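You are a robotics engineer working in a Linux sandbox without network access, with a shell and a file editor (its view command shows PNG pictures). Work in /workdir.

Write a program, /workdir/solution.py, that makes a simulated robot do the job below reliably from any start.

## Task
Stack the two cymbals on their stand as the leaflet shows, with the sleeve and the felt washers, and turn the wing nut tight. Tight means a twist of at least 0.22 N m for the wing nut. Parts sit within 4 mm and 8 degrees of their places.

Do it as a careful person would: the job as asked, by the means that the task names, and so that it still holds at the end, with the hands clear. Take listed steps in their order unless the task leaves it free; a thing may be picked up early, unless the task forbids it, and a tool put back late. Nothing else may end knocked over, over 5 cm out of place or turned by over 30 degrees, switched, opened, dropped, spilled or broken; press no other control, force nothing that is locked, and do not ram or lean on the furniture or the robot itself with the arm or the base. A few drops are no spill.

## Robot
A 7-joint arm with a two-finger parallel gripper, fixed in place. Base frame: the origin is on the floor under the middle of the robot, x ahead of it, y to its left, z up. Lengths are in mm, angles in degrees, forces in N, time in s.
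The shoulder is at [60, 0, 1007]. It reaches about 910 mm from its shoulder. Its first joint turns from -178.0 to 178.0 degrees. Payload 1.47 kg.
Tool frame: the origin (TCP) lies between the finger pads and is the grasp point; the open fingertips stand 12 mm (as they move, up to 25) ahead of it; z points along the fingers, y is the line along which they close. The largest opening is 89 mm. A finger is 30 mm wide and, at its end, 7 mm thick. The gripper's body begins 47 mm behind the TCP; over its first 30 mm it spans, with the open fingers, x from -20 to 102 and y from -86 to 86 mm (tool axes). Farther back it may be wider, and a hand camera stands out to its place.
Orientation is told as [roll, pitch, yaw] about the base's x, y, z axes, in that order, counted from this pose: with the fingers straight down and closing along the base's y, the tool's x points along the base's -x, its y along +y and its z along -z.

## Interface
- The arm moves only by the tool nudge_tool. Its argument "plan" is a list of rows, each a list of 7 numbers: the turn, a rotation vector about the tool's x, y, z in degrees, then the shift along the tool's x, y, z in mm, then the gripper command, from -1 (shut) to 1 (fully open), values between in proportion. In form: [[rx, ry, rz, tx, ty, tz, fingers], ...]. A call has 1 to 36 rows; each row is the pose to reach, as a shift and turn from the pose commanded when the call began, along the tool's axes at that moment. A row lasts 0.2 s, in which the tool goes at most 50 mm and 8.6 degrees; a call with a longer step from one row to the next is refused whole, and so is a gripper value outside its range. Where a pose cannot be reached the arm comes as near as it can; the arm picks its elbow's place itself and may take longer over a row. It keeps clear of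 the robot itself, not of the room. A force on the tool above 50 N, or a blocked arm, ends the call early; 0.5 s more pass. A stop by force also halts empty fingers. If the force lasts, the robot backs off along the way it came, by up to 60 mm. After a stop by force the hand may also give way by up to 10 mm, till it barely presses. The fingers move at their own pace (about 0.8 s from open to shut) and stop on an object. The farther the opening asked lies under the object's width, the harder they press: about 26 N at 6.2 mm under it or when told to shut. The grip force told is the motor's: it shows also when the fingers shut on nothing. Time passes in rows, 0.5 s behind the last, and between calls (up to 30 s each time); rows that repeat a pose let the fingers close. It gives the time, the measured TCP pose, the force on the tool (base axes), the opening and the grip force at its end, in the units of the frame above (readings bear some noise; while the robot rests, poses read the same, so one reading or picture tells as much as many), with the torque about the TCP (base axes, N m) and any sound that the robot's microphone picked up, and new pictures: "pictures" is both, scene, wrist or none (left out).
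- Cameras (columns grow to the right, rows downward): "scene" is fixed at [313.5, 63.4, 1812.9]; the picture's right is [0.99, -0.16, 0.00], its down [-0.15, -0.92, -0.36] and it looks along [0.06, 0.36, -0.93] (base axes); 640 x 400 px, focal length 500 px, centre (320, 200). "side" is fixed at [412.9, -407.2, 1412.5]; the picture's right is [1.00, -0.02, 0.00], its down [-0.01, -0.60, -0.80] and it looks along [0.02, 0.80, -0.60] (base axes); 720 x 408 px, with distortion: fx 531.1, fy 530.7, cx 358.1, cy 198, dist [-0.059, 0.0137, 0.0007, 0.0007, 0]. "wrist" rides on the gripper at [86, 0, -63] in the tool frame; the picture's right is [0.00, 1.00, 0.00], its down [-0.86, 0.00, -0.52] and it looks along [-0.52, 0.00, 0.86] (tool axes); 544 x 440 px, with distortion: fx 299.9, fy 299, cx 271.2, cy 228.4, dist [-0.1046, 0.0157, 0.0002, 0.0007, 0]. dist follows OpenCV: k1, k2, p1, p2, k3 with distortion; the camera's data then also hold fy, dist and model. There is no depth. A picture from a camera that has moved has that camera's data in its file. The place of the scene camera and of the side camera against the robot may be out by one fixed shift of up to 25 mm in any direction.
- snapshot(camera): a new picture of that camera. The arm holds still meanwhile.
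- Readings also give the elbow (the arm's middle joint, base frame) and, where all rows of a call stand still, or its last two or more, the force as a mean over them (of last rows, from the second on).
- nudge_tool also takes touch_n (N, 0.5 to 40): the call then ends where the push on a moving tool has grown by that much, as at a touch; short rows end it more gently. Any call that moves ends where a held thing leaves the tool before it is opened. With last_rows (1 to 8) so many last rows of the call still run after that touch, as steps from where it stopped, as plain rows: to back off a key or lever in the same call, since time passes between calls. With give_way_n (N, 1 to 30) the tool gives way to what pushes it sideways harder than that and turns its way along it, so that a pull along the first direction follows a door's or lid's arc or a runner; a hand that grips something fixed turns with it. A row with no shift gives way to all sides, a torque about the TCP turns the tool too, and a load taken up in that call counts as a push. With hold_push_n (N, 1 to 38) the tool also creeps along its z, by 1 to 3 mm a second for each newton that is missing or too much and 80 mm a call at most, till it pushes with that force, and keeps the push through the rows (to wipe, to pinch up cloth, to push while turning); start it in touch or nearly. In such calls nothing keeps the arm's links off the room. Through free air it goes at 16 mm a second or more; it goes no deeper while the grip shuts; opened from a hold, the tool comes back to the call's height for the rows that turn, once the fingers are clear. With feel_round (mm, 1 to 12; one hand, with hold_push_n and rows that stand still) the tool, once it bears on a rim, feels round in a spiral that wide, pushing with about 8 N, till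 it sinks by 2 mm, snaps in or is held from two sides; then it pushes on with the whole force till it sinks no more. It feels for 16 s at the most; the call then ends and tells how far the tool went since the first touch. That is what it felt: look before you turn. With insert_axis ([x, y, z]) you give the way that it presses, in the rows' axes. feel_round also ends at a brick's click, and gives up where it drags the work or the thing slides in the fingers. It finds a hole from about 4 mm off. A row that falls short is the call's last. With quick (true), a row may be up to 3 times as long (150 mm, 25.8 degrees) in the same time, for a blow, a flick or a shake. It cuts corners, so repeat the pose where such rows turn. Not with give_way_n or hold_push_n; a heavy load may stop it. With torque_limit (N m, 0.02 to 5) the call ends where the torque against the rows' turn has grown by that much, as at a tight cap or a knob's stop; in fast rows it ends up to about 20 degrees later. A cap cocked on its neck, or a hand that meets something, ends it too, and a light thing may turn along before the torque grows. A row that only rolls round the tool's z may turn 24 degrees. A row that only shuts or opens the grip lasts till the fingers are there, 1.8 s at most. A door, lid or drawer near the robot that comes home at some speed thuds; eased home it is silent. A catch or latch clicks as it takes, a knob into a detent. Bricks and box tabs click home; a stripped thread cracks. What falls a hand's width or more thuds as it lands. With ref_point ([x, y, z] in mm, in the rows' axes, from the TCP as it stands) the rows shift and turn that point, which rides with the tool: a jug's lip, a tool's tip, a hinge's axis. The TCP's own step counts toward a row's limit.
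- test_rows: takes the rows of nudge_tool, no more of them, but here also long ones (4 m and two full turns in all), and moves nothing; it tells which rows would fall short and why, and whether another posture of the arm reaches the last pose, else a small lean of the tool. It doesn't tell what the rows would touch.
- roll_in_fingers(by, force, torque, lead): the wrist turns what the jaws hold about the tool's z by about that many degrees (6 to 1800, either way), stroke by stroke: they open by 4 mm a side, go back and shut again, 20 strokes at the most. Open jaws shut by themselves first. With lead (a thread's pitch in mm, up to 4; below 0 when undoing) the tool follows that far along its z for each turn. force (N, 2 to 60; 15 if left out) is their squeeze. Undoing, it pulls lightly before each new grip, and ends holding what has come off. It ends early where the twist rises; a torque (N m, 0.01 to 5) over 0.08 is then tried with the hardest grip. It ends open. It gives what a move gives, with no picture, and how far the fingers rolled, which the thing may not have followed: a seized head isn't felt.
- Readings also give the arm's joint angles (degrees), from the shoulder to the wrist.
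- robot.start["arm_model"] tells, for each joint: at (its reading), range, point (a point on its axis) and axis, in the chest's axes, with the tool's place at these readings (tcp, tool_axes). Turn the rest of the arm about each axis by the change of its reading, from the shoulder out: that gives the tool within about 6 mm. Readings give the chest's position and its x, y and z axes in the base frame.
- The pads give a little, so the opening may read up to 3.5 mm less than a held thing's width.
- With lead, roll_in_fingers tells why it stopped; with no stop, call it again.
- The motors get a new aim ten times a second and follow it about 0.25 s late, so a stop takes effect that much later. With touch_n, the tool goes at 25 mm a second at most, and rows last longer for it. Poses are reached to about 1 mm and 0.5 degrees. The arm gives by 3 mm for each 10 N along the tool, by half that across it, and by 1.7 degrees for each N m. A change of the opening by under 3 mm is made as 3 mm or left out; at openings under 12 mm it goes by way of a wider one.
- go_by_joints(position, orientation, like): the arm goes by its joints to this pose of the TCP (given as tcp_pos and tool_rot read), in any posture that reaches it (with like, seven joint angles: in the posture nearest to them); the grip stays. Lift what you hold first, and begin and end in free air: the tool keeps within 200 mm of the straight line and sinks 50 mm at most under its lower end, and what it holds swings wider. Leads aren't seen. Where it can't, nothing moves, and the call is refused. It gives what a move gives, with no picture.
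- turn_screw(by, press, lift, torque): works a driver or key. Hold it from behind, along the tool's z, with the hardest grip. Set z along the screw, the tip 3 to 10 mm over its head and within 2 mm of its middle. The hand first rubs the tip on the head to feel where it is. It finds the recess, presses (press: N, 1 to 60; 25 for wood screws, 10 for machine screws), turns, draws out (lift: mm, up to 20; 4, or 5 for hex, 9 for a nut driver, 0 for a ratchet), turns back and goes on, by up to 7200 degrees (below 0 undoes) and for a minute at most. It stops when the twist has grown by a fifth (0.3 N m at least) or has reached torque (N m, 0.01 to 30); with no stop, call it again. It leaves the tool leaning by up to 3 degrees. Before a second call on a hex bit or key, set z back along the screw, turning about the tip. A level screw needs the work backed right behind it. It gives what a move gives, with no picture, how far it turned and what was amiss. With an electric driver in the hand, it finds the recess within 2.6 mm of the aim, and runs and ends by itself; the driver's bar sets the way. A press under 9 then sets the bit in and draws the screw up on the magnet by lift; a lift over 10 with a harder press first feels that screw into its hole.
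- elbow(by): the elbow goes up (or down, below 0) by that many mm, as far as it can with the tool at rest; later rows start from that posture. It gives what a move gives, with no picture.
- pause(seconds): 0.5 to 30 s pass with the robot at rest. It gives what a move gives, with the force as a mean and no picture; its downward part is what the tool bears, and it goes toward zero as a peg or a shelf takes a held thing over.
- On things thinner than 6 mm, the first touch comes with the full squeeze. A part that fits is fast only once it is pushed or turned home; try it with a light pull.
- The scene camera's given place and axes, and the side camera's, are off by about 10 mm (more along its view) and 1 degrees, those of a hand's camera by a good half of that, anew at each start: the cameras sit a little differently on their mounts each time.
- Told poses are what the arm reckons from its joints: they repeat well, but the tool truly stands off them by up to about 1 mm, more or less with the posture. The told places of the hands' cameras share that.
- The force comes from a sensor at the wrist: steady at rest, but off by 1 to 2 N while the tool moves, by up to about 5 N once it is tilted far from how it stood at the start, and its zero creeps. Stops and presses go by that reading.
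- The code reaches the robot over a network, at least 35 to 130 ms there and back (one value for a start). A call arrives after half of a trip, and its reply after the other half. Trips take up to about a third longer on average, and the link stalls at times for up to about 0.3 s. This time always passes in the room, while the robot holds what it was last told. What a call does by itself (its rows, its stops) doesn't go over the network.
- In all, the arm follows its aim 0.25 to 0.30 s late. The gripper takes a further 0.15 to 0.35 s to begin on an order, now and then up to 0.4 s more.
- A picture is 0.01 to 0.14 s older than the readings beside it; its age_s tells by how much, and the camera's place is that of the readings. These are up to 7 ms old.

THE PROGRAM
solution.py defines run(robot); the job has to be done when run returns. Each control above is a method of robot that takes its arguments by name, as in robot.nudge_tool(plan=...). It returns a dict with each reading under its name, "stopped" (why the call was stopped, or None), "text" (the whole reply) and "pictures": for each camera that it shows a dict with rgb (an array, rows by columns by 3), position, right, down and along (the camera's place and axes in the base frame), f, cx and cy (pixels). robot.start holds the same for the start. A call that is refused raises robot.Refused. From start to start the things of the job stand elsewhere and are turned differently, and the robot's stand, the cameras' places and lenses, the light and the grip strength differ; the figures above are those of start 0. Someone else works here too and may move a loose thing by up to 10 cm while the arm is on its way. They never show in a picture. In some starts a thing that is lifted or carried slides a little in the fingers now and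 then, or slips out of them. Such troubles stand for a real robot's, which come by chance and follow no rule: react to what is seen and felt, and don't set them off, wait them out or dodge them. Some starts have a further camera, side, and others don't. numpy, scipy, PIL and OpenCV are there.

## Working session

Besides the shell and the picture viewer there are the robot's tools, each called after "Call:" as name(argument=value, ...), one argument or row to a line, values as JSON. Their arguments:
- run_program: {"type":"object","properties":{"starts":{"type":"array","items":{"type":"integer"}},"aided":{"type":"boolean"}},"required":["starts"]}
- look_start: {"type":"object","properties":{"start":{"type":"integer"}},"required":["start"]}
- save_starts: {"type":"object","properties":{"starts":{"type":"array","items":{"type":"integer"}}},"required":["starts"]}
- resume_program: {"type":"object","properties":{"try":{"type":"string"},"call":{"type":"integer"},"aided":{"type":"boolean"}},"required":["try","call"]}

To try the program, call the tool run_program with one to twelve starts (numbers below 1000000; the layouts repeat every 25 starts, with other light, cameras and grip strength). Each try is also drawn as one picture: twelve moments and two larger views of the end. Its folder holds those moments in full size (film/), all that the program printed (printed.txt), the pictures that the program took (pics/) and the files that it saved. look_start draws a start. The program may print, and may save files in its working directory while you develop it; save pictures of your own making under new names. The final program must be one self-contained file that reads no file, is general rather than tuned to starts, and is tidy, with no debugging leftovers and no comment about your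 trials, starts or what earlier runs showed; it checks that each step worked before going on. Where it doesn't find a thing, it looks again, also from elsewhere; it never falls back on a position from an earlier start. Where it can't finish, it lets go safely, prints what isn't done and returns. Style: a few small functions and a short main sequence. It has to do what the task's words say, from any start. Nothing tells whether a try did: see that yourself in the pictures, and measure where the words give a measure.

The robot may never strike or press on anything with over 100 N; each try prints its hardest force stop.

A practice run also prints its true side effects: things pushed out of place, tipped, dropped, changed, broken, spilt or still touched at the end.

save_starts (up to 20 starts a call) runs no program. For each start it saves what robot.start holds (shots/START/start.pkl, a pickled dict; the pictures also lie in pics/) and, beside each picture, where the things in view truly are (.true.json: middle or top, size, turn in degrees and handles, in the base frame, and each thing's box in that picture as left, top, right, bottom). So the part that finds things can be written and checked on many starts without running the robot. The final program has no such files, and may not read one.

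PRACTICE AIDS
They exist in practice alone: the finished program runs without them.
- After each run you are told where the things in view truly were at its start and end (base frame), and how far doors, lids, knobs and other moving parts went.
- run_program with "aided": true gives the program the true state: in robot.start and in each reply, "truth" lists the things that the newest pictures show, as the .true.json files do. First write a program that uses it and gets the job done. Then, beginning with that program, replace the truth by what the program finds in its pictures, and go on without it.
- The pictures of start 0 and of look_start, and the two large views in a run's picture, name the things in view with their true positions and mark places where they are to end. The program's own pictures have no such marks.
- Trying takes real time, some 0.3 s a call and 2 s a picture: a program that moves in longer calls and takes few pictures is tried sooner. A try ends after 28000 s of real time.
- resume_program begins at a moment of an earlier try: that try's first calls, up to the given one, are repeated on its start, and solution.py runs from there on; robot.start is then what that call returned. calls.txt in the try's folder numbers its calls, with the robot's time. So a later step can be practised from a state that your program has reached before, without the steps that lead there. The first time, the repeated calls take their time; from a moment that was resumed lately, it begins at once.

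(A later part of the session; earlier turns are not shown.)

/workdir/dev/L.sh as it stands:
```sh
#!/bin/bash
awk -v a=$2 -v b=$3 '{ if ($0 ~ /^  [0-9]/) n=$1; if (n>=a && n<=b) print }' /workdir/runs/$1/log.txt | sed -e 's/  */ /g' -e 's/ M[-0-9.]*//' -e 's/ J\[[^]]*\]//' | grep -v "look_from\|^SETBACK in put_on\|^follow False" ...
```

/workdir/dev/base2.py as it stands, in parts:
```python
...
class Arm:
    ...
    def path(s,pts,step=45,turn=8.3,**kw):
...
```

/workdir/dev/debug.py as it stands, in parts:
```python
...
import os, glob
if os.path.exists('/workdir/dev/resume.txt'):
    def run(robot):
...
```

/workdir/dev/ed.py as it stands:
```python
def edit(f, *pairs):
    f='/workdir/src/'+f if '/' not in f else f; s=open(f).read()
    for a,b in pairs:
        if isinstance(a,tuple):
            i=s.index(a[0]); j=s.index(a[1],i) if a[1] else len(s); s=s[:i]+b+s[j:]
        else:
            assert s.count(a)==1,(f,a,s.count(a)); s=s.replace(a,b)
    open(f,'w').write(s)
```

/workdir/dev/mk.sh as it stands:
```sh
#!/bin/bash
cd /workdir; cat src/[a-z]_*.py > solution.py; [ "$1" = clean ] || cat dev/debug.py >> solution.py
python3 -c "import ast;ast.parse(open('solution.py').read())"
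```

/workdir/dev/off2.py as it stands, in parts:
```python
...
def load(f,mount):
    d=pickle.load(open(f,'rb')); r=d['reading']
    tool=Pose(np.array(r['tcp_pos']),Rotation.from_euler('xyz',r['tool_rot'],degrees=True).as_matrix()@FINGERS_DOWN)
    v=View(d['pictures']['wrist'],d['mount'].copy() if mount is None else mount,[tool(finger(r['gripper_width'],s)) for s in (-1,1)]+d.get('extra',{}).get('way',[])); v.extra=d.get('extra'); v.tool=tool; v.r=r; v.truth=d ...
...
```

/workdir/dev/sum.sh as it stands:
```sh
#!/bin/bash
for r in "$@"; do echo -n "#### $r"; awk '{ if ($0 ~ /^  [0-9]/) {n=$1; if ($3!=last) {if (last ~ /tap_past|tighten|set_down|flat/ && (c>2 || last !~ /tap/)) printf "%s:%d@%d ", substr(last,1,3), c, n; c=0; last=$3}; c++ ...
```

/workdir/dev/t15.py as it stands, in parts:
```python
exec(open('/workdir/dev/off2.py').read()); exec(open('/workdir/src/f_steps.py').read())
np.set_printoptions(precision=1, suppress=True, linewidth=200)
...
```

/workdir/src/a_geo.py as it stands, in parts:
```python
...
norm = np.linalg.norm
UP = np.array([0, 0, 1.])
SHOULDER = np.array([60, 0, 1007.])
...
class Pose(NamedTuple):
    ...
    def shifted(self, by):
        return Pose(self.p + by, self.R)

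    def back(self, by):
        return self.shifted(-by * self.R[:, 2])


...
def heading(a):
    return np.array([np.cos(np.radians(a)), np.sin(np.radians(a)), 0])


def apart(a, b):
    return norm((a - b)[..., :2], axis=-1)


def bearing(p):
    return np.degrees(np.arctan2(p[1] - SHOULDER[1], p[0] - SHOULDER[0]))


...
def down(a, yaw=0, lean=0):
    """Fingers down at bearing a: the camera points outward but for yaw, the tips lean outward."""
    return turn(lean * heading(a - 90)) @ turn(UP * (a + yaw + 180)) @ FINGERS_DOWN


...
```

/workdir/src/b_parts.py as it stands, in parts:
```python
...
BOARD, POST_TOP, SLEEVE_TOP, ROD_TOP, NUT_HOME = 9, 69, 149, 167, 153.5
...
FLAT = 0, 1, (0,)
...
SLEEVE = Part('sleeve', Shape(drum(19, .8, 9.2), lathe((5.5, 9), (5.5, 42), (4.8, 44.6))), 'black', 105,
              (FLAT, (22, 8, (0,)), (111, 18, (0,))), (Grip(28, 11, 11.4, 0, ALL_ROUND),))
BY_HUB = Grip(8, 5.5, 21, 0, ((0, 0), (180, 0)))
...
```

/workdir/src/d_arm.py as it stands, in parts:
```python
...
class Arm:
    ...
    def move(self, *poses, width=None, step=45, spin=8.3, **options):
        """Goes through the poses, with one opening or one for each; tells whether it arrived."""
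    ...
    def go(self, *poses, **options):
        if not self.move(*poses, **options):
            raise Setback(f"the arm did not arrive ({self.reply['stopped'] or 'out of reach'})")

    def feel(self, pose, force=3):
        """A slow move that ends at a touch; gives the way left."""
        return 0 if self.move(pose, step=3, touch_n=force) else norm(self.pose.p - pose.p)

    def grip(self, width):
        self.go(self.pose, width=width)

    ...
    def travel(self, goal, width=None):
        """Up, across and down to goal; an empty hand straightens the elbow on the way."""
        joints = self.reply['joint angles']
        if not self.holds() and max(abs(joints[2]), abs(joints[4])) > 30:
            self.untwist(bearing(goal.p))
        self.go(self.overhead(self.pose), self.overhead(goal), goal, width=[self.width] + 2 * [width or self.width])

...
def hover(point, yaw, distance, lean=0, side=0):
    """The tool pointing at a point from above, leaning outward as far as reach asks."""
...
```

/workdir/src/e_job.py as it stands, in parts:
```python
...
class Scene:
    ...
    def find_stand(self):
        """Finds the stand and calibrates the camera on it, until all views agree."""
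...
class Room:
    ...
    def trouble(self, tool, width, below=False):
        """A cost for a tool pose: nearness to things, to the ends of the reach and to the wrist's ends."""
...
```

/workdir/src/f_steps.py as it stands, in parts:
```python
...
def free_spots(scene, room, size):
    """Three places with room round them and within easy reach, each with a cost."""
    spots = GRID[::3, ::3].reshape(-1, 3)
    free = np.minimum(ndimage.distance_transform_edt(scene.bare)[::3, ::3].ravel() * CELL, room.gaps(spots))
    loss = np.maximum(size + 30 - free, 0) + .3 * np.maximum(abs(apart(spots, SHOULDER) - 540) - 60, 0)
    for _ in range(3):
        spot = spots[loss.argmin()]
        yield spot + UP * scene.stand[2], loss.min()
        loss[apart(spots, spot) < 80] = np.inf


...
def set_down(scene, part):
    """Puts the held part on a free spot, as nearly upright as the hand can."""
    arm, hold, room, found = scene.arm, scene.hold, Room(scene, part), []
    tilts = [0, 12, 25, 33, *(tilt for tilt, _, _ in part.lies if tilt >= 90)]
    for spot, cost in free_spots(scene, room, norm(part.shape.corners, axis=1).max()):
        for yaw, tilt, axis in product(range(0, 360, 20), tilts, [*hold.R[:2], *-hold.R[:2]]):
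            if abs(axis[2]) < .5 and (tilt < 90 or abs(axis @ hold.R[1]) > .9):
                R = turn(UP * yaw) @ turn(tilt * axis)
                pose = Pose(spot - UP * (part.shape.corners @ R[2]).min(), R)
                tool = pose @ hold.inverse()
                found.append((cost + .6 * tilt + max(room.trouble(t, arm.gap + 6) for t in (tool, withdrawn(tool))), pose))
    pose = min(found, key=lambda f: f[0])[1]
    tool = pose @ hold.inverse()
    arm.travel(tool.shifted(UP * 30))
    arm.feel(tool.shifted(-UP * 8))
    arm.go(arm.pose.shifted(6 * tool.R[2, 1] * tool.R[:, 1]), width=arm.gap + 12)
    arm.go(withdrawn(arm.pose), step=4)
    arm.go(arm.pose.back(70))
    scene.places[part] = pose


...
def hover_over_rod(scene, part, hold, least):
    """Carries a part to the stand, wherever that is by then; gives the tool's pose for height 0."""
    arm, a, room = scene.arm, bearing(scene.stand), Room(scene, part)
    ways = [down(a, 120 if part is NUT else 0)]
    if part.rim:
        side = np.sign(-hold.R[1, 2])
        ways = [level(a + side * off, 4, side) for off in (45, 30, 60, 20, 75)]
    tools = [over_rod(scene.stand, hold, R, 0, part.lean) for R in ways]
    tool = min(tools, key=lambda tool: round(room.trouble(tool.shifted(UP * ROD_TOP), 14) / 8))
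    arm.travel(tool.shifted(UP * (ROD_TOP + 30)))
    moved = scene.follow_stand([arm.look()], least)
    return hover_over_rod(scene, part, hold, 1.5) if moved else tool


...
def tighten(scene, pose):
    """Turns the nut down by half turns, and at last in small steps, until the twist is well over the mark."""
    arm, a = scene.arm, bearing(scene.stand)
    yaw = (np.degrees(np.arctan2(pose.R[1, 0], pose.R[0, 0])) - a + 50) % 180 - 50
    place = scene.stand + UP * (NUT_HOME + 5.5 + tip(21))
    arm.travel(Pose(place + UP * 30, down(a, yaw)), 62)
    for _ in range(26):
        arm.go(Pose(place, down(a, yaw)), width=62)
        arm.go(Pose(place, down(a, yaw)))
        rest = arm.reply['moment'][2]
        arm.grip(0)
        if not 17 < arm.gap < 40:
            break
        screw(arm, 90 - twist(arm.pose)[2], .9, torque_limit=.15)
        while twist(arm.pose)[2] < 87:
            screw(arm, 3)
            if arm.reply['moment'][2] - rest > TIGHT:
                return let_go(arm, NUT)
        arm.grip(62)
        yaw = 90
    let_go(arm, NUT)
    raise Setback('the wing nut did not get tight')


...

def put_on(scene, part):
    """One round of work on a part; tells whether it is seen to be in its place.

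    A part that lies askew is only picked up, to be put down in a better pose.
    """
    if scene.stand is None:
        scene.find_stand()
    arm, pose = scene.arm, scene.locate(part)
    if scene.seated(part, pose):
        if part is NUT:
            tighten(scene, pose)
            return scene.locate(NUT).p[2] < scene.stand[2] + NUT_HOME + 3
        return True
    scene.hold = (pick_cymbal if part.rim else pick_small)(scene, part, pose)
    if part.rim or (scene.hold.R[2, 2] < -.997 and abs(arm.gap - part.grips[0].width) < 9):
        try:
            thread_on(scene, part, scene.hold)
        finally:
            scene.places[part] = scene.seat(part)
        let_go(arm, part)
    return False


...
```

View /workdir/runs/029_start205/film.png

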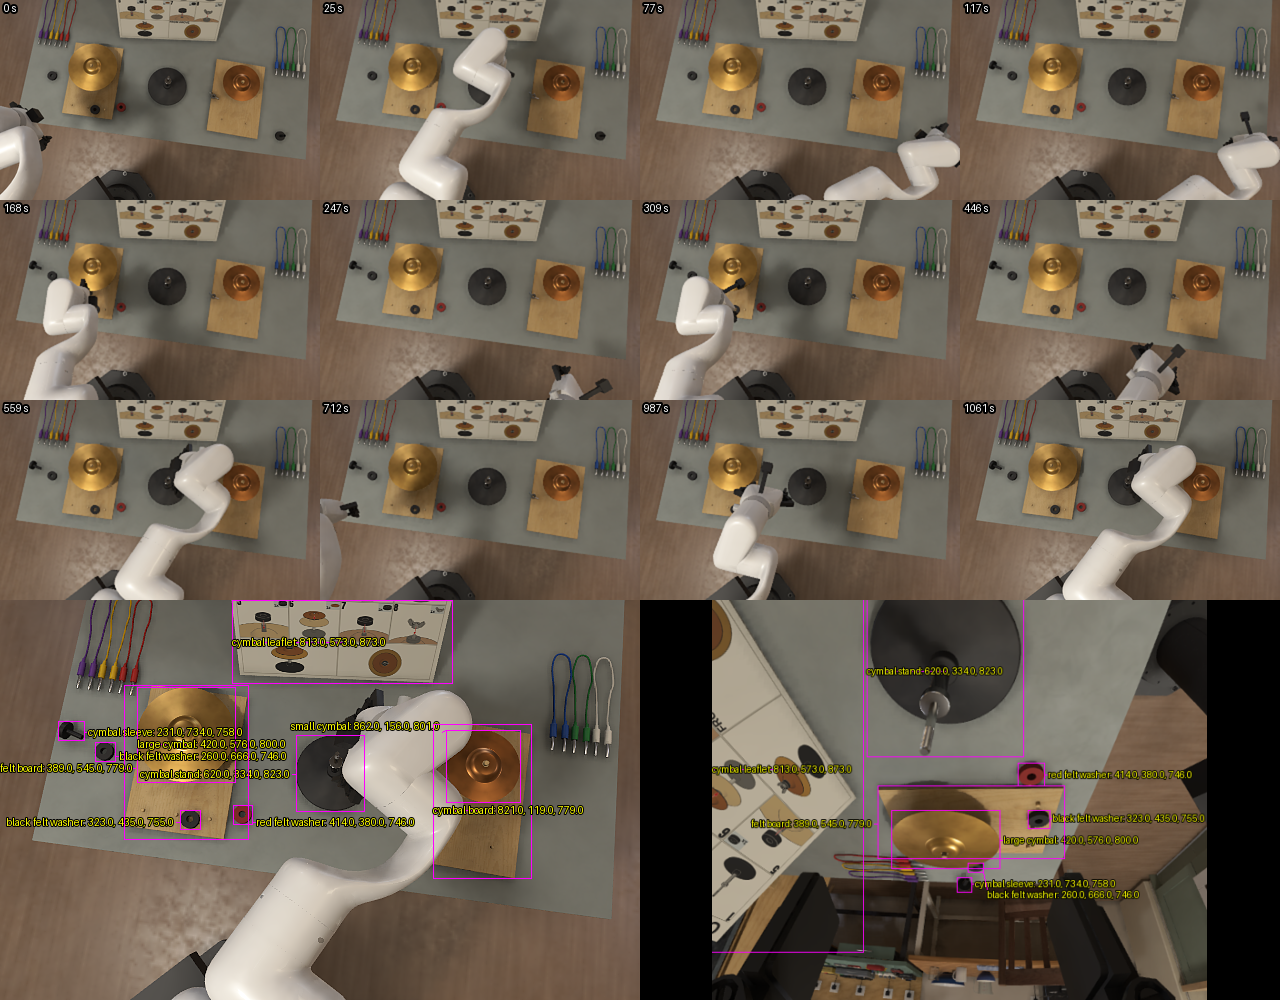

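```bash
cd /workdir && python3 - <<'E'
import pickle,glob,numpy as np,os
for d in sorted(glob.glob('runs/0*')):
    last=None; out=[]
    for f in sorted(glob.glob(d+'/*.pkl')):
        try: e=pickle.load(open(f,'rb'))
        except Exception: continue
        if not isinstance(e,dict): continue
        t=[t for t in e.get('truth',[]) or [] if t['name']=='cymbal stand']
        if t:
            c=np.array(t[0]['centre'][:2])
            if last is not None and np.linalg.norm(c-last)>15: out.append((os.path.basename(f),last,c,round(np.hypot(last[0]-60,last[1])),round(np.hypot(c[0]-60,c[1])), round(np.linalg.norm(c-last))))
            last=c
    if out: print(d,out)
E
grep -l "follow True" runs/*/log.txt; cat dev/starts.txt | head -30
```

```text
runs/013_start6 [('over0.pkl', array([461., 403.]), array([530., 418.]), 569, 629, 71), ('red1_0.pkl', array([530., 418.]), array([461., 403.]), 629, 569, 71)]
runs/015_start55 [('over0.pkl', array([639., 391.]), array([620., 334.]), 699, 652, 60), ('red1_0.pkl', array([620., 334.]), array([639., 391.]), 652, 699, 60), ('stand0.pkl', array([639., 391.]), array([627., 357.]), 699, 670, 36), ('stand1.pkl', array([627., 357.]), array([639., 391.]), 670, 699, 36)]
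runs/015_start66 [('over0.pkl', array([543., 356.]), array([626., 304.]), 600, 642, 98), ('red1_0.pkl', array([626., 304.]), array([543., 356.]), 642, 600, 98), ('stand0.pkl', array([543., 356.]), array([626., 304.]), 600, 642, 98), ('stand2.pkl', array([626., 304.]), array([543., 356.]), 642, 600, 98)]
runs/015_start72 [('over0.pkl', array([639., 339.]), array([578., 304.]), 671, 601, 70), ('red1_0.pkl', array([578., 304.]), array([639., 339.]), 601, 671, 70)]
runs/025_start122 [('016_find_stand.pkl', array([578., 304.]), array([516., 308.]), 601, 550, 62)]
runs/025_start124 [('014_find_stand.pkl', array([625., 302.]), array([605., 327.]), 641, 636, 32), ('016_find_stand.pkl', array([605., 327.]), array([585., 352.]), 636, 632, 32)]
runs/029_start206 [('014_find_stand.pkl', array([530., 417.]), array([598., 460.]), 628, 708, 80)]
runs/016_start20/log.txt
runs/023_start101/log.txt
runs/023_start110/log.txt
runs/023_start116/log.txt
runs/023_start119/log.txt
0 [161.3, 352.3, 1063.3] ['scene', 'wrist', 'side'] [ 313.5   63.4 1812.9] 500.2 [-0.0, 0.1, 1007.0]
     black felt washer [114.0, 669.0, 746.0] [38.0, 38.0, 12.0] 46.0 0 [740.0, 752.0]
     black felt washer [309.0, 438.0, 752.0] [38.0, 38.0, 12.0] -60.0 19 [738.0, 765.0]
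     cymbal sleeve [711.0, 77.0, 771.0] [38.0, 38.0, 44.0] 22.0 0 [749.0, 793.0]
     cymbal stand [528.0, 413.0, 823.0] [163.0, 163.0, 167.0] -41.0 0 [740.0, 907.0]
     felt board [307.0, 608.0, 779.0] [210.0, 310.0, 79.0] -42.0 0 [740.0, 819.0]
     large cymbal [337.0, 641.0, 800.0] [200.0, 200.0, 22.0] -42.0 0 [789.0, 811.0]
     red felt washer [197.0, 593.0, 755.0] [38.0, 38.0, 12.0] 12.0 0 [749.0, 761.0]
     small cymbal [783.0, 238.0, 801.0] [150.0, 150.0, 19.0] -49.0 0 [792.0, 811.0]
     wing nut [665.0, 113.0, 761.0] [49.0, 21.0, 23.0] 20.0 0 [749.0, 772.0]
1 [393.8, 243.0, 1059.9] ['scene', 'wrist', 'side'] [ 100.3  148.3 2161.7] 549.5 [-0.1, -0.1, 1007.0]
     black felt washer [28.0, 616.0, 746.0] [38.0, 38.0, 12.0] -6.0 0 [740.0, 752.0]
     black felt washer [173.0, 395.0, 753.0] [38.0, 38.0, 12.0] -164.0 23 [737.0, 768.0]
     cymbal board [667.0, 153.0, 779.0] [210.0, 310.0, 79.0] -49.0 0 [740.0, 819.0]
     cymbal sleeve [537.0, 15.0, 762.0] [38.0, 38.0, 44.0] 131.0 0 [740.0, 784.0]
     cymbal stand [457.0, 346.0, 823.0] [163.0, 163.0, 167.0] -32.0 0 [740.0, 907.0]
     large cymbal [247.0, 609.0, 800.0] [200.0, 200.0, 22.0] -44.0 0 [789.0, 811.0]
     red felt washer [251.0, 457.0, 754.0] [38.0, 38.0, 12.0] -137.0 28 [739.0, 769.0]
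     small cymbal [709.0, 190.0, 801.0] [150.0, 150.0, 19.0] -49.0 0 [792.0, 811.0]
     wing nut [771.0, 92.0, 756.0] [49.0, 21.0, 23.0] 128.0 37 [732.0, 780.0]
2 [291.1, 214.0, 991.0] ['scene', 'wrist', 'side'] [ 587.2  152.  1775.2] 369.9 [-0.1, -0.1, 1006.8]
     black felt washer [276.0, 552.0, 755.0] [38.0, 38.0, 12.0] -21.0 0 [749.0, 761.0]
     black felt washer [437.0, 433.0, 755.0] [38.0, 38.0, 12.0] 85.0 0 [749.0, 761.0]
     cymbal sleeve [662.0, 123.0, 768.0] [38.0, 38.0, 44.0] -32.0 26 [739.0, 797.0]
     cymbal stand [616.0, 321.0, 823.0] [163.0, 163.0, 167.0] -65.0 0 [740.0, 907.0]
     felt board [407.0, 542.0, 779.0] [210.0, 310.0, 79.0] -50.0 0 [740.0, 819.0]
     large cymbal [442.0, 571.0, 800.0] [200.0, 200.0, 22.0] -50.0 0 [789.0, 811.0]
     red felt washer [375.0, 362.0, 752.0] [38.0, 38.0, 12.0] -131.0 18 [739.0, 764.0]
     small cymbal [838.0, 159.0, 801.0] [150.0, 150.0, 19.0] -38.0 0 [792.0, 811.0]
     wing nut [790.0, -31.0, 761.0] [49.0, 21.0, 23.0] 121.0 0 [749.0, 772.0]
```

```bash
cd /workdir && grep -H "follow True" runs/*/log.txt | cut -c1-150; grep -H "^stand" runs/023_start101/log.txt runs/023_start110/log.txt runs/023_start116/log.txt runs/023_start119/log.txt; grep "cymbal stand" dev/starts.txt | awk '{gsub(/[\[\],]/,""); printf "%d ", sqrt(($3-60)^2+$4^2)}'; echo; ls runs | wc -l; ls runs | sed 's/_start.*//' | uniq -c | tr '\n' ' '; dev/sum.sh 015_start55 2>/dev/null | head -3; head -60 runs/015_start55/printed.txt | cut -c1-160
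```

```text
runs/016_start20/log.txt:follow True [504.3 360.8 741. ] score 0.46
runs/023_start101/log.txt:follow True [457.4 345.3 740.5] score 0.70 fit [ 0. -0. -0.]
runs/023_start110/log.txt:follow True [523.7 260.6 741. ] score 0.70 fit [-0. -0. -0.]
runs/023_start116/log.txt:follow True [625.9 300.4 740.7] score 0.53 fit [ 0.  0. -0.]
runs/023_start119/log.txt:follow True [463.6 310.7 739.6] score 0.68 fit [-0.  0. -0.]
runs/023_start101/log.txt:stand [457.5 346.4 740.5] mount [-0.2  0.   0.2  6.3  2.6 -0.7]
runs/023_start110/log.txt:stand [524.5 261.2 741. ] mount [  0.3   0.5   0.1   0.9   0.9 -12.1]
runs/023_start116/log.txt:stand [626.1 301.4 740.7] mount [ 0.2 -0.1 -0.3  1.4  3.1 -0.2]
runs/023_start119/log.txt:stand [464.6 311.3 739.6] mount [ 0.1  0.3  0.3  2.1 -1.7  7.6]
624 526 642 538 547 652 628 555 636 545 532 609 636 668 532 514 642 505 577 509 573 570 600 531 640 624 
75
      1 002       1 004       1 005       1 006       1 007       1 008       1 009       1 010       1 011       1 012       2 013       2 014      12 015       2 016       2 017       1 018       4 019       1 020       1 021       6 022       8 023       1 024       8 025       1 026       1 027       1 028      12 029 #### 015_start55
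MOVED stand0 16.3 cymbal stand [620.0, 334.0, 823.0] [627.0, 357.0, 824.0] 0 tcp [582.1 311.5 982.5]
MOVED stand1 18.2 cymbal stand [627.0, 357.0, 824.0] [639.0, 391.0, 823.0] 0 tcp [633.1 325.9 966.6]
time 129.7 J [ -14.5  -11.9  -49.4   58.3  -16.7   25.6 -141.1] [ 86.3  55.1  22.6 125.4  37.9  72.7 123.3]
```

```bash
cd /workdir && cat > /tmp/e.py <<'E'
import sys; sys.path.insert(0,'/workdir/dev')
from ed import edit
edit('b_parts.py',("(FLAT, (22, 8, (0,)), (111, 18, (0,)))","(FLAT, (22, 8, (0,)), (90, 18, (0,)), (111, 18, (0,)))"))
edit('f_steps.py',
("""    loss = np.maximum(size + 30 - free, 0) + .3 * np.maximum(abs(apart(spots, SHOULDER) - 540) - 60, 0)
""","""    loss = np.maximum(size + 30 - free, 0) + .3 * np.maximum(abs(apart(spots, SHOULDER) - 540) - 60, 0)
    loss += .03 * apart(spots, scene.arm.pose.p)
"""),
("Three places with room round them and within easy reach","Three places nearby with room round them and within easy reach"),
("round(room.trouble(tool.shifted(UP * ROD_TOP), 14) / 8)","np.rint(room.trouble(tool.shifted(UP * ROD_TOP), 14) / 8)"),
("""def put_on(""",'''def draw_near(scene):
    """Slides the bare stand by its column to where an upright hand reaches over it."""
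    arm, tool = scene.arm, hover(scene.stand + UP * 70, 0, 5, 75)
    way = (660 - apart(scene.stand, SHOULDER)) * heading(bearing(scene.stand))
    scene.stand = None
    arm.travel(tool.back(60), 50)
    if arm.feel(tool, force=5) < 3:
        arm.grip(0)
        arm.move(tool.shifted(way), step=5)
        arm.grip(50)
    arm.go(arm.pose.back(60))


def put_on('''),
("""    if scene.stand is None:
        scene.find_stand()
""","""    if scene.stand is None:
        scene.find_stand()
        if apart(scene.stand, SHOULDER) > 676:
            return draw_near(scene)
"""))
E
python3 /tmp/e.py; dev/mk.sh; grep -n "^stand" -B2 runs/029_start206/log.txt | cut -c1-100
```

```text
29-  47 68s look_from [596.5 454.2 957. ] tw[ 5  8 69] F[0.3, -0.4, -0.5] M0.03 w88.8/0.1 J[-22  17 
30-  49 70s look_from [574.1 473.7 970. ] tw[-20  19  45] F[-1.0, 0.1, -0.5] M0.02 w88.8/0.0 J[-29  
31:stand [599.3 460.6 740.1] mount [ 0.2 -0.4  0.1 -2.7 -0.5 15.5]
```

```bash
cd /workdir && cat > /tmp/e.py <<'E'
import sys; sys.path.insert(0,'/workdir/dev')
from ed import edit
edit('f_steps.py',
("""    if arm.feel(tool, force=5) < 3:
        arm.grip(0)
        arm.move(tool.shifted(way), step=5)
        arm.grip(50)
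""","""    if arm.feel(tool, force=5) < 3 and arm.move(tool, width=0):
        arm.move(tool.shifted(way), step=5)
    arm.grip(50)
"""))
E
python3 /tmp/e.py; dev/mk.sh
```

```text
(no output)
```

Call:
resume_program(
  try="029_start206",
  call=50,
  aided=true,
)

```text
start 206: the program ran to its end; ended at 1197 s after 494 calls; force stops 0; side effects: none; picture: runs/030_start206/film.png
truly, at the start (base frame, mm): cymbal stand middle [530.0, 417.0, 823.0], turned -33.0 degrees; cymbal sleeve middle [623.0, 162.0, 771.0], turned 20.0 degrees; red felt washer middle [272.0, 445.0, 746.0], turned 27.0 degrees; large cymbal middle [294.0, 672.0, 800.0], turned -43.0 degrees; black felt washer middle [158.0, 570.0, 755.0], turned 113.0 degrees; small cymbal middle [739.0, 235.0, 801.0], turned -41.0 degrees; black felt washer middle [400.0, 574.0, 746.0], turned 112.0 degrees; wing nut middle [652.0, 328.0, 750.0], turned -136.0 degrees; felt board middle [263.0, 639.0, 779.0], turned -43.0 degrees
truly, at the end (base frame, mm): cymbal stand middle [598.0, 460.0, 823.0], turned -30.0 degrees; cymbal sleeve middle [452.0, 395.0, 762.0], turned -135.0 degrees; red felt washer middle [272.0, 445.0, 746.0], turned 27.0 degrees; large cymbal middle [294.0, 672.0, 800.0], turned -43.0 degrees; black felt washer middle [158.0, 570.0, 755.0], turned 113.0 degrees; small cymbal middle [739.0, 235.0, 801.0], turned -41.0 degrees; black felt washer middle [400.0, 574.0, 746.0], turned 112.0 degrees; wing nut middle [652.0, 328.0, 750.0], turned -136.0 degrees; felt board middle [263.0, 639.0, 779.0], turned -43.0 degrees; cymbal board middle [703.0, 193.0, 779.0], turned -41.0 degrees; cymbal leaflet middle [721.0, 688.0, 873.0], turned -34.0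 degrees
sleeve: a thing is out of reach
sleeve: the arm did not arrive (out of reach)
sleeve: the arm did not arrive (out of reach)
sleeve: the arm did not arrive (out of reach)
sleeve: the arm did not arrive (out of reach)
sleeve: the arm did not arrive (out of reach)
sleeve: the arm did not arrive (out of reach)
sleeve: the arm did not arrive (out of reach)
sleeve: the arm did not arrive (out of reach)
sleeve: the arm did not arrive (out of reach)
sleeve: the arm did not arrive (out of reach)
sleeve: the arm did not arrive (out of reach)
sleeve: the arm did not arrive (out of reach)
sleeve: the arm did not arrive (out of reach)
sleeve: the arm did not arrive (out of reach)
sleeve: the arm did not arrive (out of reach)
sleeve: the arm did not arrive (out of reach)
sleeve: the arm did not arrive (out of reach)
sleeve: the arm did not arrive (out of reach)
sleeve: the arm did not arrive (out of reach)
sleeve: the arm did not arrive (out of reach)
Not done: sleeve, red felt, large cymbal, first black felt, small cymbal, second black felt, wing nut
```

```bash
cd /workdir && cat > /tmp/e.py <<'E'
import sys; sys.path.insert(0,'/workdir/dev')
from ed import edit
edit('f_steps.py',
("""    arm, tool = scene.arm, hover(scene.stand + UP * 70, 0, 5, 75)
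    way = (660 - apart(scene.stand, SHOULDER)) * heading(bearing(scene.stand))
""","""    arm, a = scene.arm, bearing(scene.stand)
    tool, way = Pose(scene.stand + UP * 70, down(a, 0, 75)).back(5), (660 - apart(scene.stand, SHOULDER)) * heading(a)
"""))
E
python3 /tmp/e.py; dev/mk.sh; grep -n "^stand" -B2 runs/030_start206/log.txt | cut -c1-100
```

```text
14-  21 101s look_from [598.7 456.5 956.4] tw[ 6  8 70] F[0.1, -0.3, -0.3] M0.03 w88.8/0.0 J[-24  19
15-  23 103s look_from [576.5 476.8 969.8] tw[-20  19  44] F[-1.1, 0.3, -0.5] M0.02 w88.8/0.1 J[-30 
16:stand [599.1 460.5 740.5] mount [ 0.2 -0.4  0.1 -2.9 -0.3 15.2]
```

Call:
resume_program(
  try="029_start206",
  call=50,
  aided=true,
)

```text
start 206: the program ran to its end; ended at 993 s after 454 calls; force stops 0; side effects: none; picture: runs/031_start206/film.png
truly, at the start (base frame, mm): cymbal stand middle [530.0, 417.0, 823.0], turned -33.0 degrees; cymbal sleeve middle [623.0, 162.0, 771.0], turned 20.0 degrees; red felt washer middle [272.0, 445.0, 746.0], turned 27.0 degrees; large cymbal middle [294.0, 672.0, 800.0], turned -43.0 degrees; black felt washer middle [158.0, 570.0, 755.0], turned 113.0 degrees; small cymbal middle [739.0, 235.0, 801.0], turned -41.0 degrees; black felt washer middle [400.0, 574.0, 746.0], turned 112.0 degrees; wing nut middle [652.0, 328.0, 750.0], turned -136.0 degrees; felt board middle [263.0, 639.0, 779.0], turned -43.0 degrees
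truly, at the end (base frame, mm): cymbal stand middle [566.0, 429.0, 823.0], turned -32.0 degrees; cymbal sleeve middle [566.0, 430.0, 867.0], turned 44.0 degrees; red felt washer middle [565.0, 430.0, 861.0], turned 23.0 degrees; large cymbal middle [566.0, 431.0, 857.0], turned -58.0 degrees; black felt washer middle [566.0, 431.0, 874.0], turned 50.0 degrees; small cymbal middle [566.0, 431.0, 872.0], turned -6.0 degrees; black felt washer middle [566.0, 431.0, 888.0], turned 44.0 degrees; wing nut middle [566.0, 429.0, 905.0], turned -12.0 degrees; cymbal board middle [704.0, 193.0, 779.0], turned -41.0 degrees; cymbal leaflet middle [721.0, 688.0, 873.0], turned -34.0 degrees
first black felt: the fingers did not get the first black felt
```

```bash
cd /workdir && dev/L.sh 031_start206 22 34 170; dev/sum.sh 031_start206 029_start213 029_start218 029_start222 029_start216 029_start203| cut -c1-400; echo "029_start205 0" > dev/resume.txt
```

```text
stand [599.1 460.5 740.4] mount [ 0.2 -0.3 0. -3. -0.3 15.2]
 25 104s untwist [ 564.3 464.3 1009.4] tw[-20 19 44] F[-1.0, -0.1, -1.1] w88.8/0.1 
 26 106s untwist [ 425.1 311.2 1060.3] tw[0 0 0] F[0.4, -0.5, -0.1] w88.8/0.1 
 27 110s draw_near [550. 420. 826.6] tw[ 0 75 0] F[-0.1, -0.5, -1.0] w50.1/0.0 | [623.0, 162.0, 771.0] t0 hand [-83.5 243.8 -92.6]
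 28 115s draw_near [595.9 457.6 811.7] tw[ 1 75 0] F[0.1, -0.7, -0.9] w50.1/0.0 | [623.0, 162.0, 771.0] t0 hand [ -82.8 241.5 -156.8]
 29 117s draw_near [595.1 458.1 812.1] tw[ 0 75 0] F[0.8, 2.0, -0.4] w15.6/27.9 | [623.0, 162.0, 771.0] t0 hand [ -84.4 243.6 -153.9]
 30 120s draw_near [562. 427. 812.] tw[ 0 76 0] F[8.5, 6.6, -1.2] w15.6/27.8 | [623.0, 162.0, 771.0] t0 hand [ -70.4 242.1 -109.9]
 31 122s draw_near [562.1 427. 812. ] tw[ 0 76 0] F[-0.2, -0.6, -1.0] w50.1/0.0 | [623.0, 162.0, 771.0] t0 hand [ -70.3 242. -110.1]
 32 123s draw_near [513.9 386.8 826.3] tw[ 0 76 0] F[-0.3, -0.5, -0.9] w50.1/0.0 | [623.0, 162.0, 771.0] t0 hand [-69.1 241.8 -47.2]
== sleeve
 33 125s untwist [ 514.7 387.7 1010.1] tw[ 0 75 0] F[-0.4, -0.8, -1.1] w50.1/0.0 | [623.0, 162.0, 771.0] t0 hand [-247.6 242. -2.7]
 34 128s untwist [ 223.4 450.4 1060.4] tw[0 0 0] F[0.6, -0.4, -0.3] w50.1/0.0 | [623.0, 162.0, 771.0] t0 hand [-135.3 474.1 288.9]

#### 031_start206
sleeve: r.77 [-1.3 0.5 19.5] r.57 
red: r.87 [-1.1 0.8 20.2] r.70 
large: r.79 [-1.5 3.5 97. ] r.70 
first: r.80 !!the fingers did not get the first black felt@181 r.80 [-0.4 0.3 19.2] r.73 
small: r.78 [ 0.1 1. 71.7] r.56 
second: r.78 [-0.5 1.1 21.2] r.66 
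wing: r.44 set:5@311 r.42 set:5@330 r.51 [-1.5 -0.6 16.8] tap:10@358 r.50 tig:79@446 r.49 !!moved@452 
#### 029_start213
sleeve: r.78 [ 0.4 0.3 23.6] r.60 
red: r.86 [ 0.3 0.9 24.6] r.72 
large: r.80 [-0.1 6.6 96.7] r.72 
first: r.78 set:5@157 r.80 [ 0. 1. 25.3] r.73 
small: r.81 [ 1.1 3.9 72.7] r.58 
second: r.79 !!the fingers did not get the second black felt@243 r.24 !!NOTTHERE@250 r.80 [ 0.6 0.3 24.9] r.68 
wing: r.49 set:5@317 r.50 [-0.5 -0.5 21.2] r.52 tig:80@426 r.46 
#### 029_start218
sleeve: r.77 [-0.3 -0.9 19.7] r.59 
red: r.84 !!the fingers did not get the red felt@75 r.84 !!the fingers did not get the red felt@91 r.83 [-0.8 -0.7 25.8] r.73 
large: r.80 [-0.2 2.8 97.9] r.73 
first: r.79 [ 0.3 -0.1 21.5] r.73 
small: r.80 [ 0.3 1.2 73.7] r.57 
second: r.80 [-0.5 -0.1 20.7] r.70 
wing: r.51 set:5@297 r.42 set:5@316 r.53 [ 0.5 0.1 16.1] r.54 tig:93@438 r.49 
#### 029_start222
sleeve: r.80 [ 0.7 0.4 19.8] r.57 
red: r.88 [ 1. 0.2 20.5] r.73 
large: r.79 [ 0.7 3.1 97.7] r.74 
first: r.75 [-0.2 0.6 20.3] r.73 
small: r.79 [ 0.6 1.2 73.5] r.58 
second: r.79 !!the fingers did not get the second black felt@228 r.00 !!NOTTHERE@235 r.00 !!NOTTHERE@253 r.79 [ 1. -0.4 20.6] r.69 
wing: r.47 set:5@322 r.49 [ 0.4 -0.2 16.7] tap:4@342 r.54 tig:89@440 r.50 
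#### 029_start216
sleeve: r.74 [-0.5 0.3 21. ] r.57 
red: r.85 [-0.7 0.5 20.1] r.69 
large: r.78 [ 0.6 4.1 97.3] r.72 
first: r.79 !!the fingers did not get the first black felt@149 r.80 [-0.5 0.7 21. ] r.71 
small: r.77 [ 1.5 2.2 72.7] r.58 
second: r.77 [-0.6 0.5 21.5] r.65 
wing: r.46 !!the fingers did not get the wing nut@276 r.20 !!NOTTHERE@283 r.50 set:5@314 r.39 [-1.3 -0.2 16.6] r.50 tig:94@437 r.47 
#### 029_start203
sleeve: r.71 [-0.5 0.3 20.1] r.62 
red: r.88 [ 0.4 0.9 21.3] r.73 
large: r.77 [ 1.4 4.3 94.5] tap:6@133 r.73 
first: r.82 [ 0.1 0.8 20.8] r.72 
small: r.78 [ 0.3 2.1 73.8] r.59 
second: r.82 [ 0.7 0.1 21.7] r.67 
wing: r.50 !!the fingers did not get the wing nut@263 r.50 set:1@281 r.21 !!NOTTHERE@289 r.53 [ 0.4 0.1 16.6] r.53 tig:71@401 r.47 
```

Call:
resume_program(
  try="029_start205",
  call=53,
  aided=true,
)

```text
start 205: the program ran to its end; ended at 1074 s after 444 calls; force stops 0; side effects: none; picture: runs/032_start205/film.png
truly, at the start (base frame, mm): cymbal stand middle [620.0, 334.0, 823.0], turned -34.0 degrees; cymbal sleeve middle [863.0, -110.0, 762.0], turned 69.0 degrees; red felt washer middle [414.0, 380.0, 746.0], turned -161.0 degrees; large cymbal middle [420.0, 576.0, 800.0], turned -45.0 degrees; black felt washer middle [260.0, 666.0, 746.0], turned -164.0 degrees; small cymbal middle [862.0, 156.0, 801.0], turned -47.0 degrees; black felt washer middle [323.0, 435.0, 755.0], turned -150.0 degrees; wing nut middle [746.0, 183.0, 761.0], turned -75.0 degrees; felt board middle [389.0, 545.0, 779.0], turned -45.0 degrees
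truly, at the end (base frame, mm): cymbal stand middle [620.0, 334.0, 823.0], turned -34.0 degrees; cymbal sleeve middle [620.0, 334.0, 867.0], turned -175.0 degrees; red felt washer middle [620.0, 334.0, 861.0], turned -112.0 degrees; large cymbal middle [620.0, 334.0, 857.0], turned -59.0 degrees; black felt washer middle [620.0, 334.0, 888.0], turned 159.0 degrees; small cymbal middle [620.0, 333.0, 872.0], turned -13.0 degrees; black felt washer middle [620.0, 334.0, 874.0], turned 162.0 degrees; wing nut middle [620.0, 334.0, 905.0], turned -141.0 degrees; cymbal leaflet middle [813.0, 573.0, 873.0], turned -40.0 degrees; cymbal board middle [822.0, 119.0, 779.0], turned -47.0 degrees; felt board middle [389.0, 545.0, 779.0], turned -45.0 degrees
sleeve: the arm did not arrive (out of reach)
sleeve: the sleeve was not where it was expected
sleeve: the sleeve was not where it was expected
first black felt: the fingers did not get the first black felt
first black felt: the fingers did not get the first black felt
```

```bash
cd /workdir && rm dev/resume.txt; dev/L.sh 029_start218 66 75 175; dev/L.sh 029_start218 84 91 175; dev/L.sh 029_start216 140 149 175;  dev/L.sh 031_start206 172 181 175; dev/L.sh 029_start203 255 263 175; dev/sum.sh 032_start205 | head -3
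```

```text
recognise 0.84 [334.4 359.2 749.7] tilt 1.2
located red felt [334.3 359.1 749. ] err [0.3 0.1 0. ] tilt 0.0/0 roll -0
way width 38 off axis 0
 72 136s pick_small [334.9 359.5 845.5] tw[0 0 5] F[0.1, 0.0, 0.0] w46.7/0.1 | [334.0, 359.0, 755.0] t0 hand [-0.8 -0.6 90.5]
 73 137s pick_small [334. 358.3 825.2] tw[0 0 5] F[0.1, 0.2, -0.1] w46.7/0.1 | [334.0, 359.0, 755.0] t0 hand [ 0.6 -0.2 70.2]
 74 141s pick_small [333.8 360.1 779.8] tw[0 0 6] F[-0.3, -0.2, 0.9] w46.7/0.6 TOUCH | [334.0, 359.0, 755.0] t0 hand [-0.7 0.8 24.8]
 75 142s pick_small [334.8 359.2 845.3] tw[0 0 5] F[0.1, 0.0, -0.1] w46.7/0.1 | [334.0, 359.0, 755.0] t0 hand [-0.7 -0.8 90.3]

 84 163s pick_small [334.5 358.8 845.3] tw[ 0 0 -21] F[-0.1, -0.1, -0.1] w47.1/0.0 | [334.0, 359.0, 755.0] t0 hand [ 0.7 -0.4 90.3]
 85 164s pick_small [334.5 358.8 825.4] tw[ 0 0 -21] F[0.3, 0.0, -0.1] w47.1/0.0 | [334.0, 359.0, 755.0] t0 hand [-0.1 -0.5 70.4]
 86 168s pick_small [333.2 358.7 775.5] tw[ 0 0 -21] F[0.2, -0.1, 0.0] w47.1/0.1 | [334.0, 359.0, 755.0] t0 hand [ 0.5 0.7 20.5]
 87 174s pick_small [331. 358.7 776.4] tw[ 0 0 -21] F[-4.7, -1.4, 3.6] w33.4/12.8 | [332.0, 359.0, 755.0] t0 hand [ 0.6 1. 21.4]
 88 176s pick_small [333.7 358.6 786.5] tw[ 0 0 -21] F[-0.5, -1.7, -3.0] w33.1/11.9 | [335.0, 359.0, 765.0] t2 hand [ 0.8 1.2 21.5]
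 89 177s pick_small [333.4 359.2 781. ] tw[ 0 0 -21] F[0.7, -1.3, 0.4] w31.9/7.6 TOUCH | [334.0, 362.0, 758.0] t9 hand [ 2.8 -0.3 23. ]
 90 179s pick_small [333.2 359.6 781.1] tw[ 0 0 -21] F[0.1, 0.2, 0.0] w47.1/0.0 | [336.0, 360.0, 755.0] t0 hand [ 1.1 2.5 26.1]
 91 180s pick_small [334.1 358.1 845.6] tw[ 0 0 -21] F[0.1, 0.2, -0.2] w47.1/0.1 | [336.0, 360.0, 755.0] t0 hand [ 2.5 1.5 90.6]

recognise 0.79 [216.5 492.5 749.3] tilt 0.4
located first black felt [216.4 492.5 748.7] err [-0.6 0.5 -0.3] tilt 0.0/0 roll 0
way width 38 off axis 0
 146 289s pick_small [216.2 492.5 844.7] tw[0 0 6] F[-0.2, -0.2, 0.2] w47.3/0.1 | [217.0, 492.0, 755.0] t0 hand [-0.5 1.1 89.7]
 147 290s pick_small [217. 492.5 824.9] tw[0 0 6] F[-0.1, 0.1, -0.1] w47.3/0.1 | [217.0, 492.0, 755.0] t0 hand [-0.5 0.1 69.9]
 148 294s pick_small [216.4 492.3 778.9] tw[0 0 6] F[-0.7, -0.8, 0.7] w47.3/0.0 TOUCH | [217.0, 492.0, 755.0] t0 hand [ 0. 0.6 23.9]
 149 295s pick_small [216.3 492.8 845.5] tw[0 0 6] F[-0.3, 0.0, 0.2] w47.3/0.0 | [217.0, 492.0, 755.0] t0 hand [-0.5 0.8 90.5]

recognise 0.80 [158.7 570.7 748.8] tilt 1.7
located first black felt [158.6 570.5 748.3] err [ 0.6 0.5 -0.7] tilt 0.0/0 roll 0
way width 38 off axis 0
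 178 398s pick_small [158.9 571. 844. ] tw[0 0 7] F[0.2, 0.2, -0.4] w47.6/0.1 | [158.0, 570.0, 755.0] t0 hand [-1.1 -0.9 89. ]
 179 399s pick_small [158.6 569.7 824.4] tw[0 0 7] F[0.3, -0.1, -0.2] w47.6/0.1 | [158.0, 570.0, 755.0] t0 hand [ 0.1 -0.5 69.4]
 180 403s pick_small [158.8 570.9 780.3] tw[0 0 7] F[0.3, -0.1, 0.4] w47.6/0.1 TOUCH | [158.0, 570.0, 755.0] t0 hand [-1.1 -0.5 25.3]
 181 404s pick_small [158.3 570.2 844.8] tw[0 0 7] F[0.4, 0.1, -0.1] w47.6/0.2 | [158.0, 570.0, 755.0] t0 hand [-0.3 -0.1 89.8]

recognise 0.50 [631.6 -3.2 750.1] tilt 0.7
located wing nut [631.6 -3.3 749.6] err [-0.4 0.7 0.1] tilt 0.0/0 roll -0
way width 21 off axis 0
 260 475s pick_small [631.9 -3.7 847.2] tw[ 0 0 -9] F[0.0, 0.4, 0.3] w30.4/0.1 | [632.0, -4.0, 761.0] t0 hand [ 0.4 0. 86.2]
 261 476s pick_small [631.7 -3. 827.4] tw[ 0 0 -9] F[0.0, 0.2, 0.2] w30.4/0.0 | [632.0, -4.0, 761.0] t0 hand [ 0.3 0.8 66.4]
 262 480s pick_small [631.5 -3. 781.9] tw[ 0 0 -9] F[0.0, -0.4, 0.5] w30.4/0.8 TOUCH | [632.0, -3.0, 761.0] t0 hand [ 0.5 0.1 20.9]
 263 481s pick_small [631.7 -2.9 847.5] tw[ 0 0 -9] F[0.2, -0.1, 0.0] w30.4/0.0 | [632.0, -3.0, 761.0] t0 hand [ 0.3 0.6 86.5]

#### 032_start205
sleeve: r.66 set:5@28 r0.00 !!NOTTHERE@34 r0.30 !!NOTTHERE@52 r.76 [ 0.7 -0.6 20.2] r.58 
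red: r.87 [-0.2 -0.8 19.6] r.69 
```

```bash
cd /workdir && dev/L.sh 032_start205 0 76 175
```

```text
 0 110s __init__ [167. 590.5 978.8] tw[ 1 30 -5] F[-0.3, 0.5, 1.2] w0.0/22.7 
== sleeve
survey large c[420. 575. 809.] small c[862. 155. 808.] sleeve[222. 753. 758.] red fel[414. 380. 739.] first b[321. 434. 747.] second [261. 665. 740.] wing nu[745. 182. 762.]
recognise 0.66 [221.2 751.9 758.2] tilt 90.8
located sleeve [221.2 751.9 759.3] err [ 0.7 -1.4 1. ] tilt 90.8/90 roll 1
way width 11.4 off axis 30
 17 159s pick_small [265.4 667.2 810.5] tw[ 23 58 -42] F[-0.6, 1.6, 2.5] w20.0/0.1 | [231.0, 734.0, 758.0] t90 hand [-9.1 0.1 91.2]
 18 160s pick_small [257.3 682.7 799.5] tw[ 22 58 -41] F[-0.2, 1.9, 2.4] w20.0/0.0 | [231.0, 734.0, 758.0] t90 hand [-8.2 0.2 70.6]
 19 164s pick_small [237.4 720.9 775.6] tw[ 22 59 -39] F[-0.6, 1.5, 2.7] w20.0/0.0 | [231.0, 734.0, 759.0] t89 hand [-7.5 0.3 20.8]
 20 166s pick_small [237.8 721. 776.2] tw[ 22 59 -39] F[-0.4, 1.8, 4.2] w10.7/27.7 | [231.0, 735.0, 760.0] t87 hand [-6.7 0.4 21.4]
 21 167s pick_small [242.6 711.2 781.2] tw[ 22 58 -39] F[-0.7, 1.5, 2.1] w10.7/28.1 | [236.0, 725.0, 764.0] t87 hand [-7.7 0.4 21.7]
 22 169s pick_small [266.1 666.6 809.9] tw[ 23 58 -42] F[-0.4, 1.7, 2.0] w10.7/27.8 | [259.0, 680.0, 793.0] t86 hand [-7.3 -0.3 21.5]
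 23 179s set_down [178.6 593.3 803.6] tw[ 13 -28 48] F[0.1, 0.1, -0.7] w10.7/27.8 | [162.0, 585.0, 789.0] t4 hand [-8.9 -1.1 21.9]
 24 182s set_down [178.8 594.3 777.4] tw[ 13 -28 47] F[0.2, 0.1, -0.1] w10.7/27.8 TOUCH | [163.0, 586.0, 763.0] t5 hand [-8.2 -0.8 21.4]
 25 184s set_down [178.8 594.3 777.4] tw[ 13 -28 47] F[0.5, 0.0, -0.7] w22.9/0.2 | [163.0, 585.0, 762.0] t0 hand [-8.1 0.1 22.5]
 26 185s set_down [178.8 594.3 777.4] tw[ 13 -28 47] F[0.3, 0.0, -0.7] w22.9/0.1 | [163.0, 585.0, 762.0] t0 hand [-8.1 0.1 22.5]
 27 186s set_down [205.3 608.5 829.1] tw[ 12 -28 46] F[-0.1, 0.3, -0.8] w22.9/0.0 | [163.0, 585.0, 762.0] t0 hand [-8.4 -0.6 82.3]
SETBACK in set_down the arm did not arrive (out of reach)
 28 187s attempt [204.1 606. 848.4] tw[ 12 -28 46] F[0.3, 0.2, -0.9] w22.9/0.0 | [163.0, 585.0, 762.0] t0 hand [ 3.4 -2.3 97.9]
 29 188s attempt [204.3 606.1 848.3] tw[ 12 -28 46] F[0.3, 0.2, -0.9] w22.9/0.2 | [163.0, 585.0, 762.0] t0 hand [ 3.2 -2.3 97.9]
== sleeve
recognise -0.00 [204.3 775.9 758.4] tilt 109.2
SETBACK in locate the sleeve was not where it was expected
 36 203s attempt [216.8 729.2 907.6] tw[ 7 11 70] F[0.0, 0.1, 0.4] w88.7/0.1 
 37 204s attempt [216.8 729.1 907.6] tw[ 7 11 70] F[0.2, 0.0, 0.5] w88.7/0.0 
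== sleeve
survey large c[421. 575. 809.] small c[861. 154. 809.] sleeve[321. 434. 749.] red fel[414. 378. 737.] first b[261. 665. 740.] second [381. 750. 768.] wing nu[175. 607. 780.]
recognise -0.30 [322.6 432.5 750. ] tilt 15.2
SETBACK in locate the sleeve was not where it was expected
 54 243s attempt [321.2 433.3 898.9] tw[ 0 0 55] F[0.3, 0.1, -0.3] w88.7/0.1 
 55 244s attempt [321.2 433.3 898.7] tw[ 0 0 55] F[0.2, 0.2, -0.3] w88.7/0.0 
== sleeve
survey large c[421. 575. 809.] small c[861. 154. 807.] sleeve[163. 584. 743.] red fel[414. 379. 740.] first b[323. 434. 749.] second [262. 667. 740.] wing nu[746. 181. 748.]
recognise 0.76 [163.4 584.5 741.7] tilt 0.9
located sleeve [163.3 584.4 739.4] err [ 0.3 -0.6 -0.6] tilt 0.0/0 roll 0
way width 11.4 off axis 0
 72 294s pick_small [163. 584.3 850.1] tw[ 0 -1 6] F[0.7, -0.3, 0.2] w20.0/0.0 | [163.0, 585.0, 762.0] t0 hand [ 1.4 -0.4 88.1]
 73 295s pick_small [162.8 585. 832.1] tw[0 0 7] F[0.3, -0.4, 0.0] w20.0/0.2 | [163.0, 585.0, 762.0] t0 hand [-0.4 0.2 70.1]
 74 299s pick_small [163.6 584.4 782.2] tw[0 0 7] F[0.4, -0.2, 0.1] w20.0/0.1 | [163.0, 585.0, 762.0] t0 hand [ 0.4 -0.7 20.2]
 75 301s pick_small [163.6 584.4 782.4] tw[0 0 7] F[0.4, -0.4, 0.5] w10.4/28.5 | [163.0, 585.0, 762.0] t0 hand [ 0.4 -0.7 20.4]
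 76 303s pick_small [163.6 583.8 794.2] tw[0 0 7] F[0.5, -0.1, -0.3] w10.4/27.7 | [163.0, 585.0, 774.0] t0 hand [ 1. -0.9 20.2]
```

```bash
cd /workdir && cat > /tmp/e.py <<'E'
import sys; sys.path.insert(0,'/workdir/dev')
from ed import edit
edit('f_steps.py',
("""    arm.go(arm.pose.back(70))
    scene.places[part] = pose
""","""    arm.go(arm.pose.back(70))
"""),
("""    arm.feel(tool.shifted(-UP * 8))
""","""    arm.feel(tool.shifted(-UP * 8))
    scene.places[part] = pose
"""))
E
python3 /tmp/e.py; dev/mk.sh; ls dev/resume.txt
```

```text
ls: cannot access 'dev/resume.txt': No such file or directory
```

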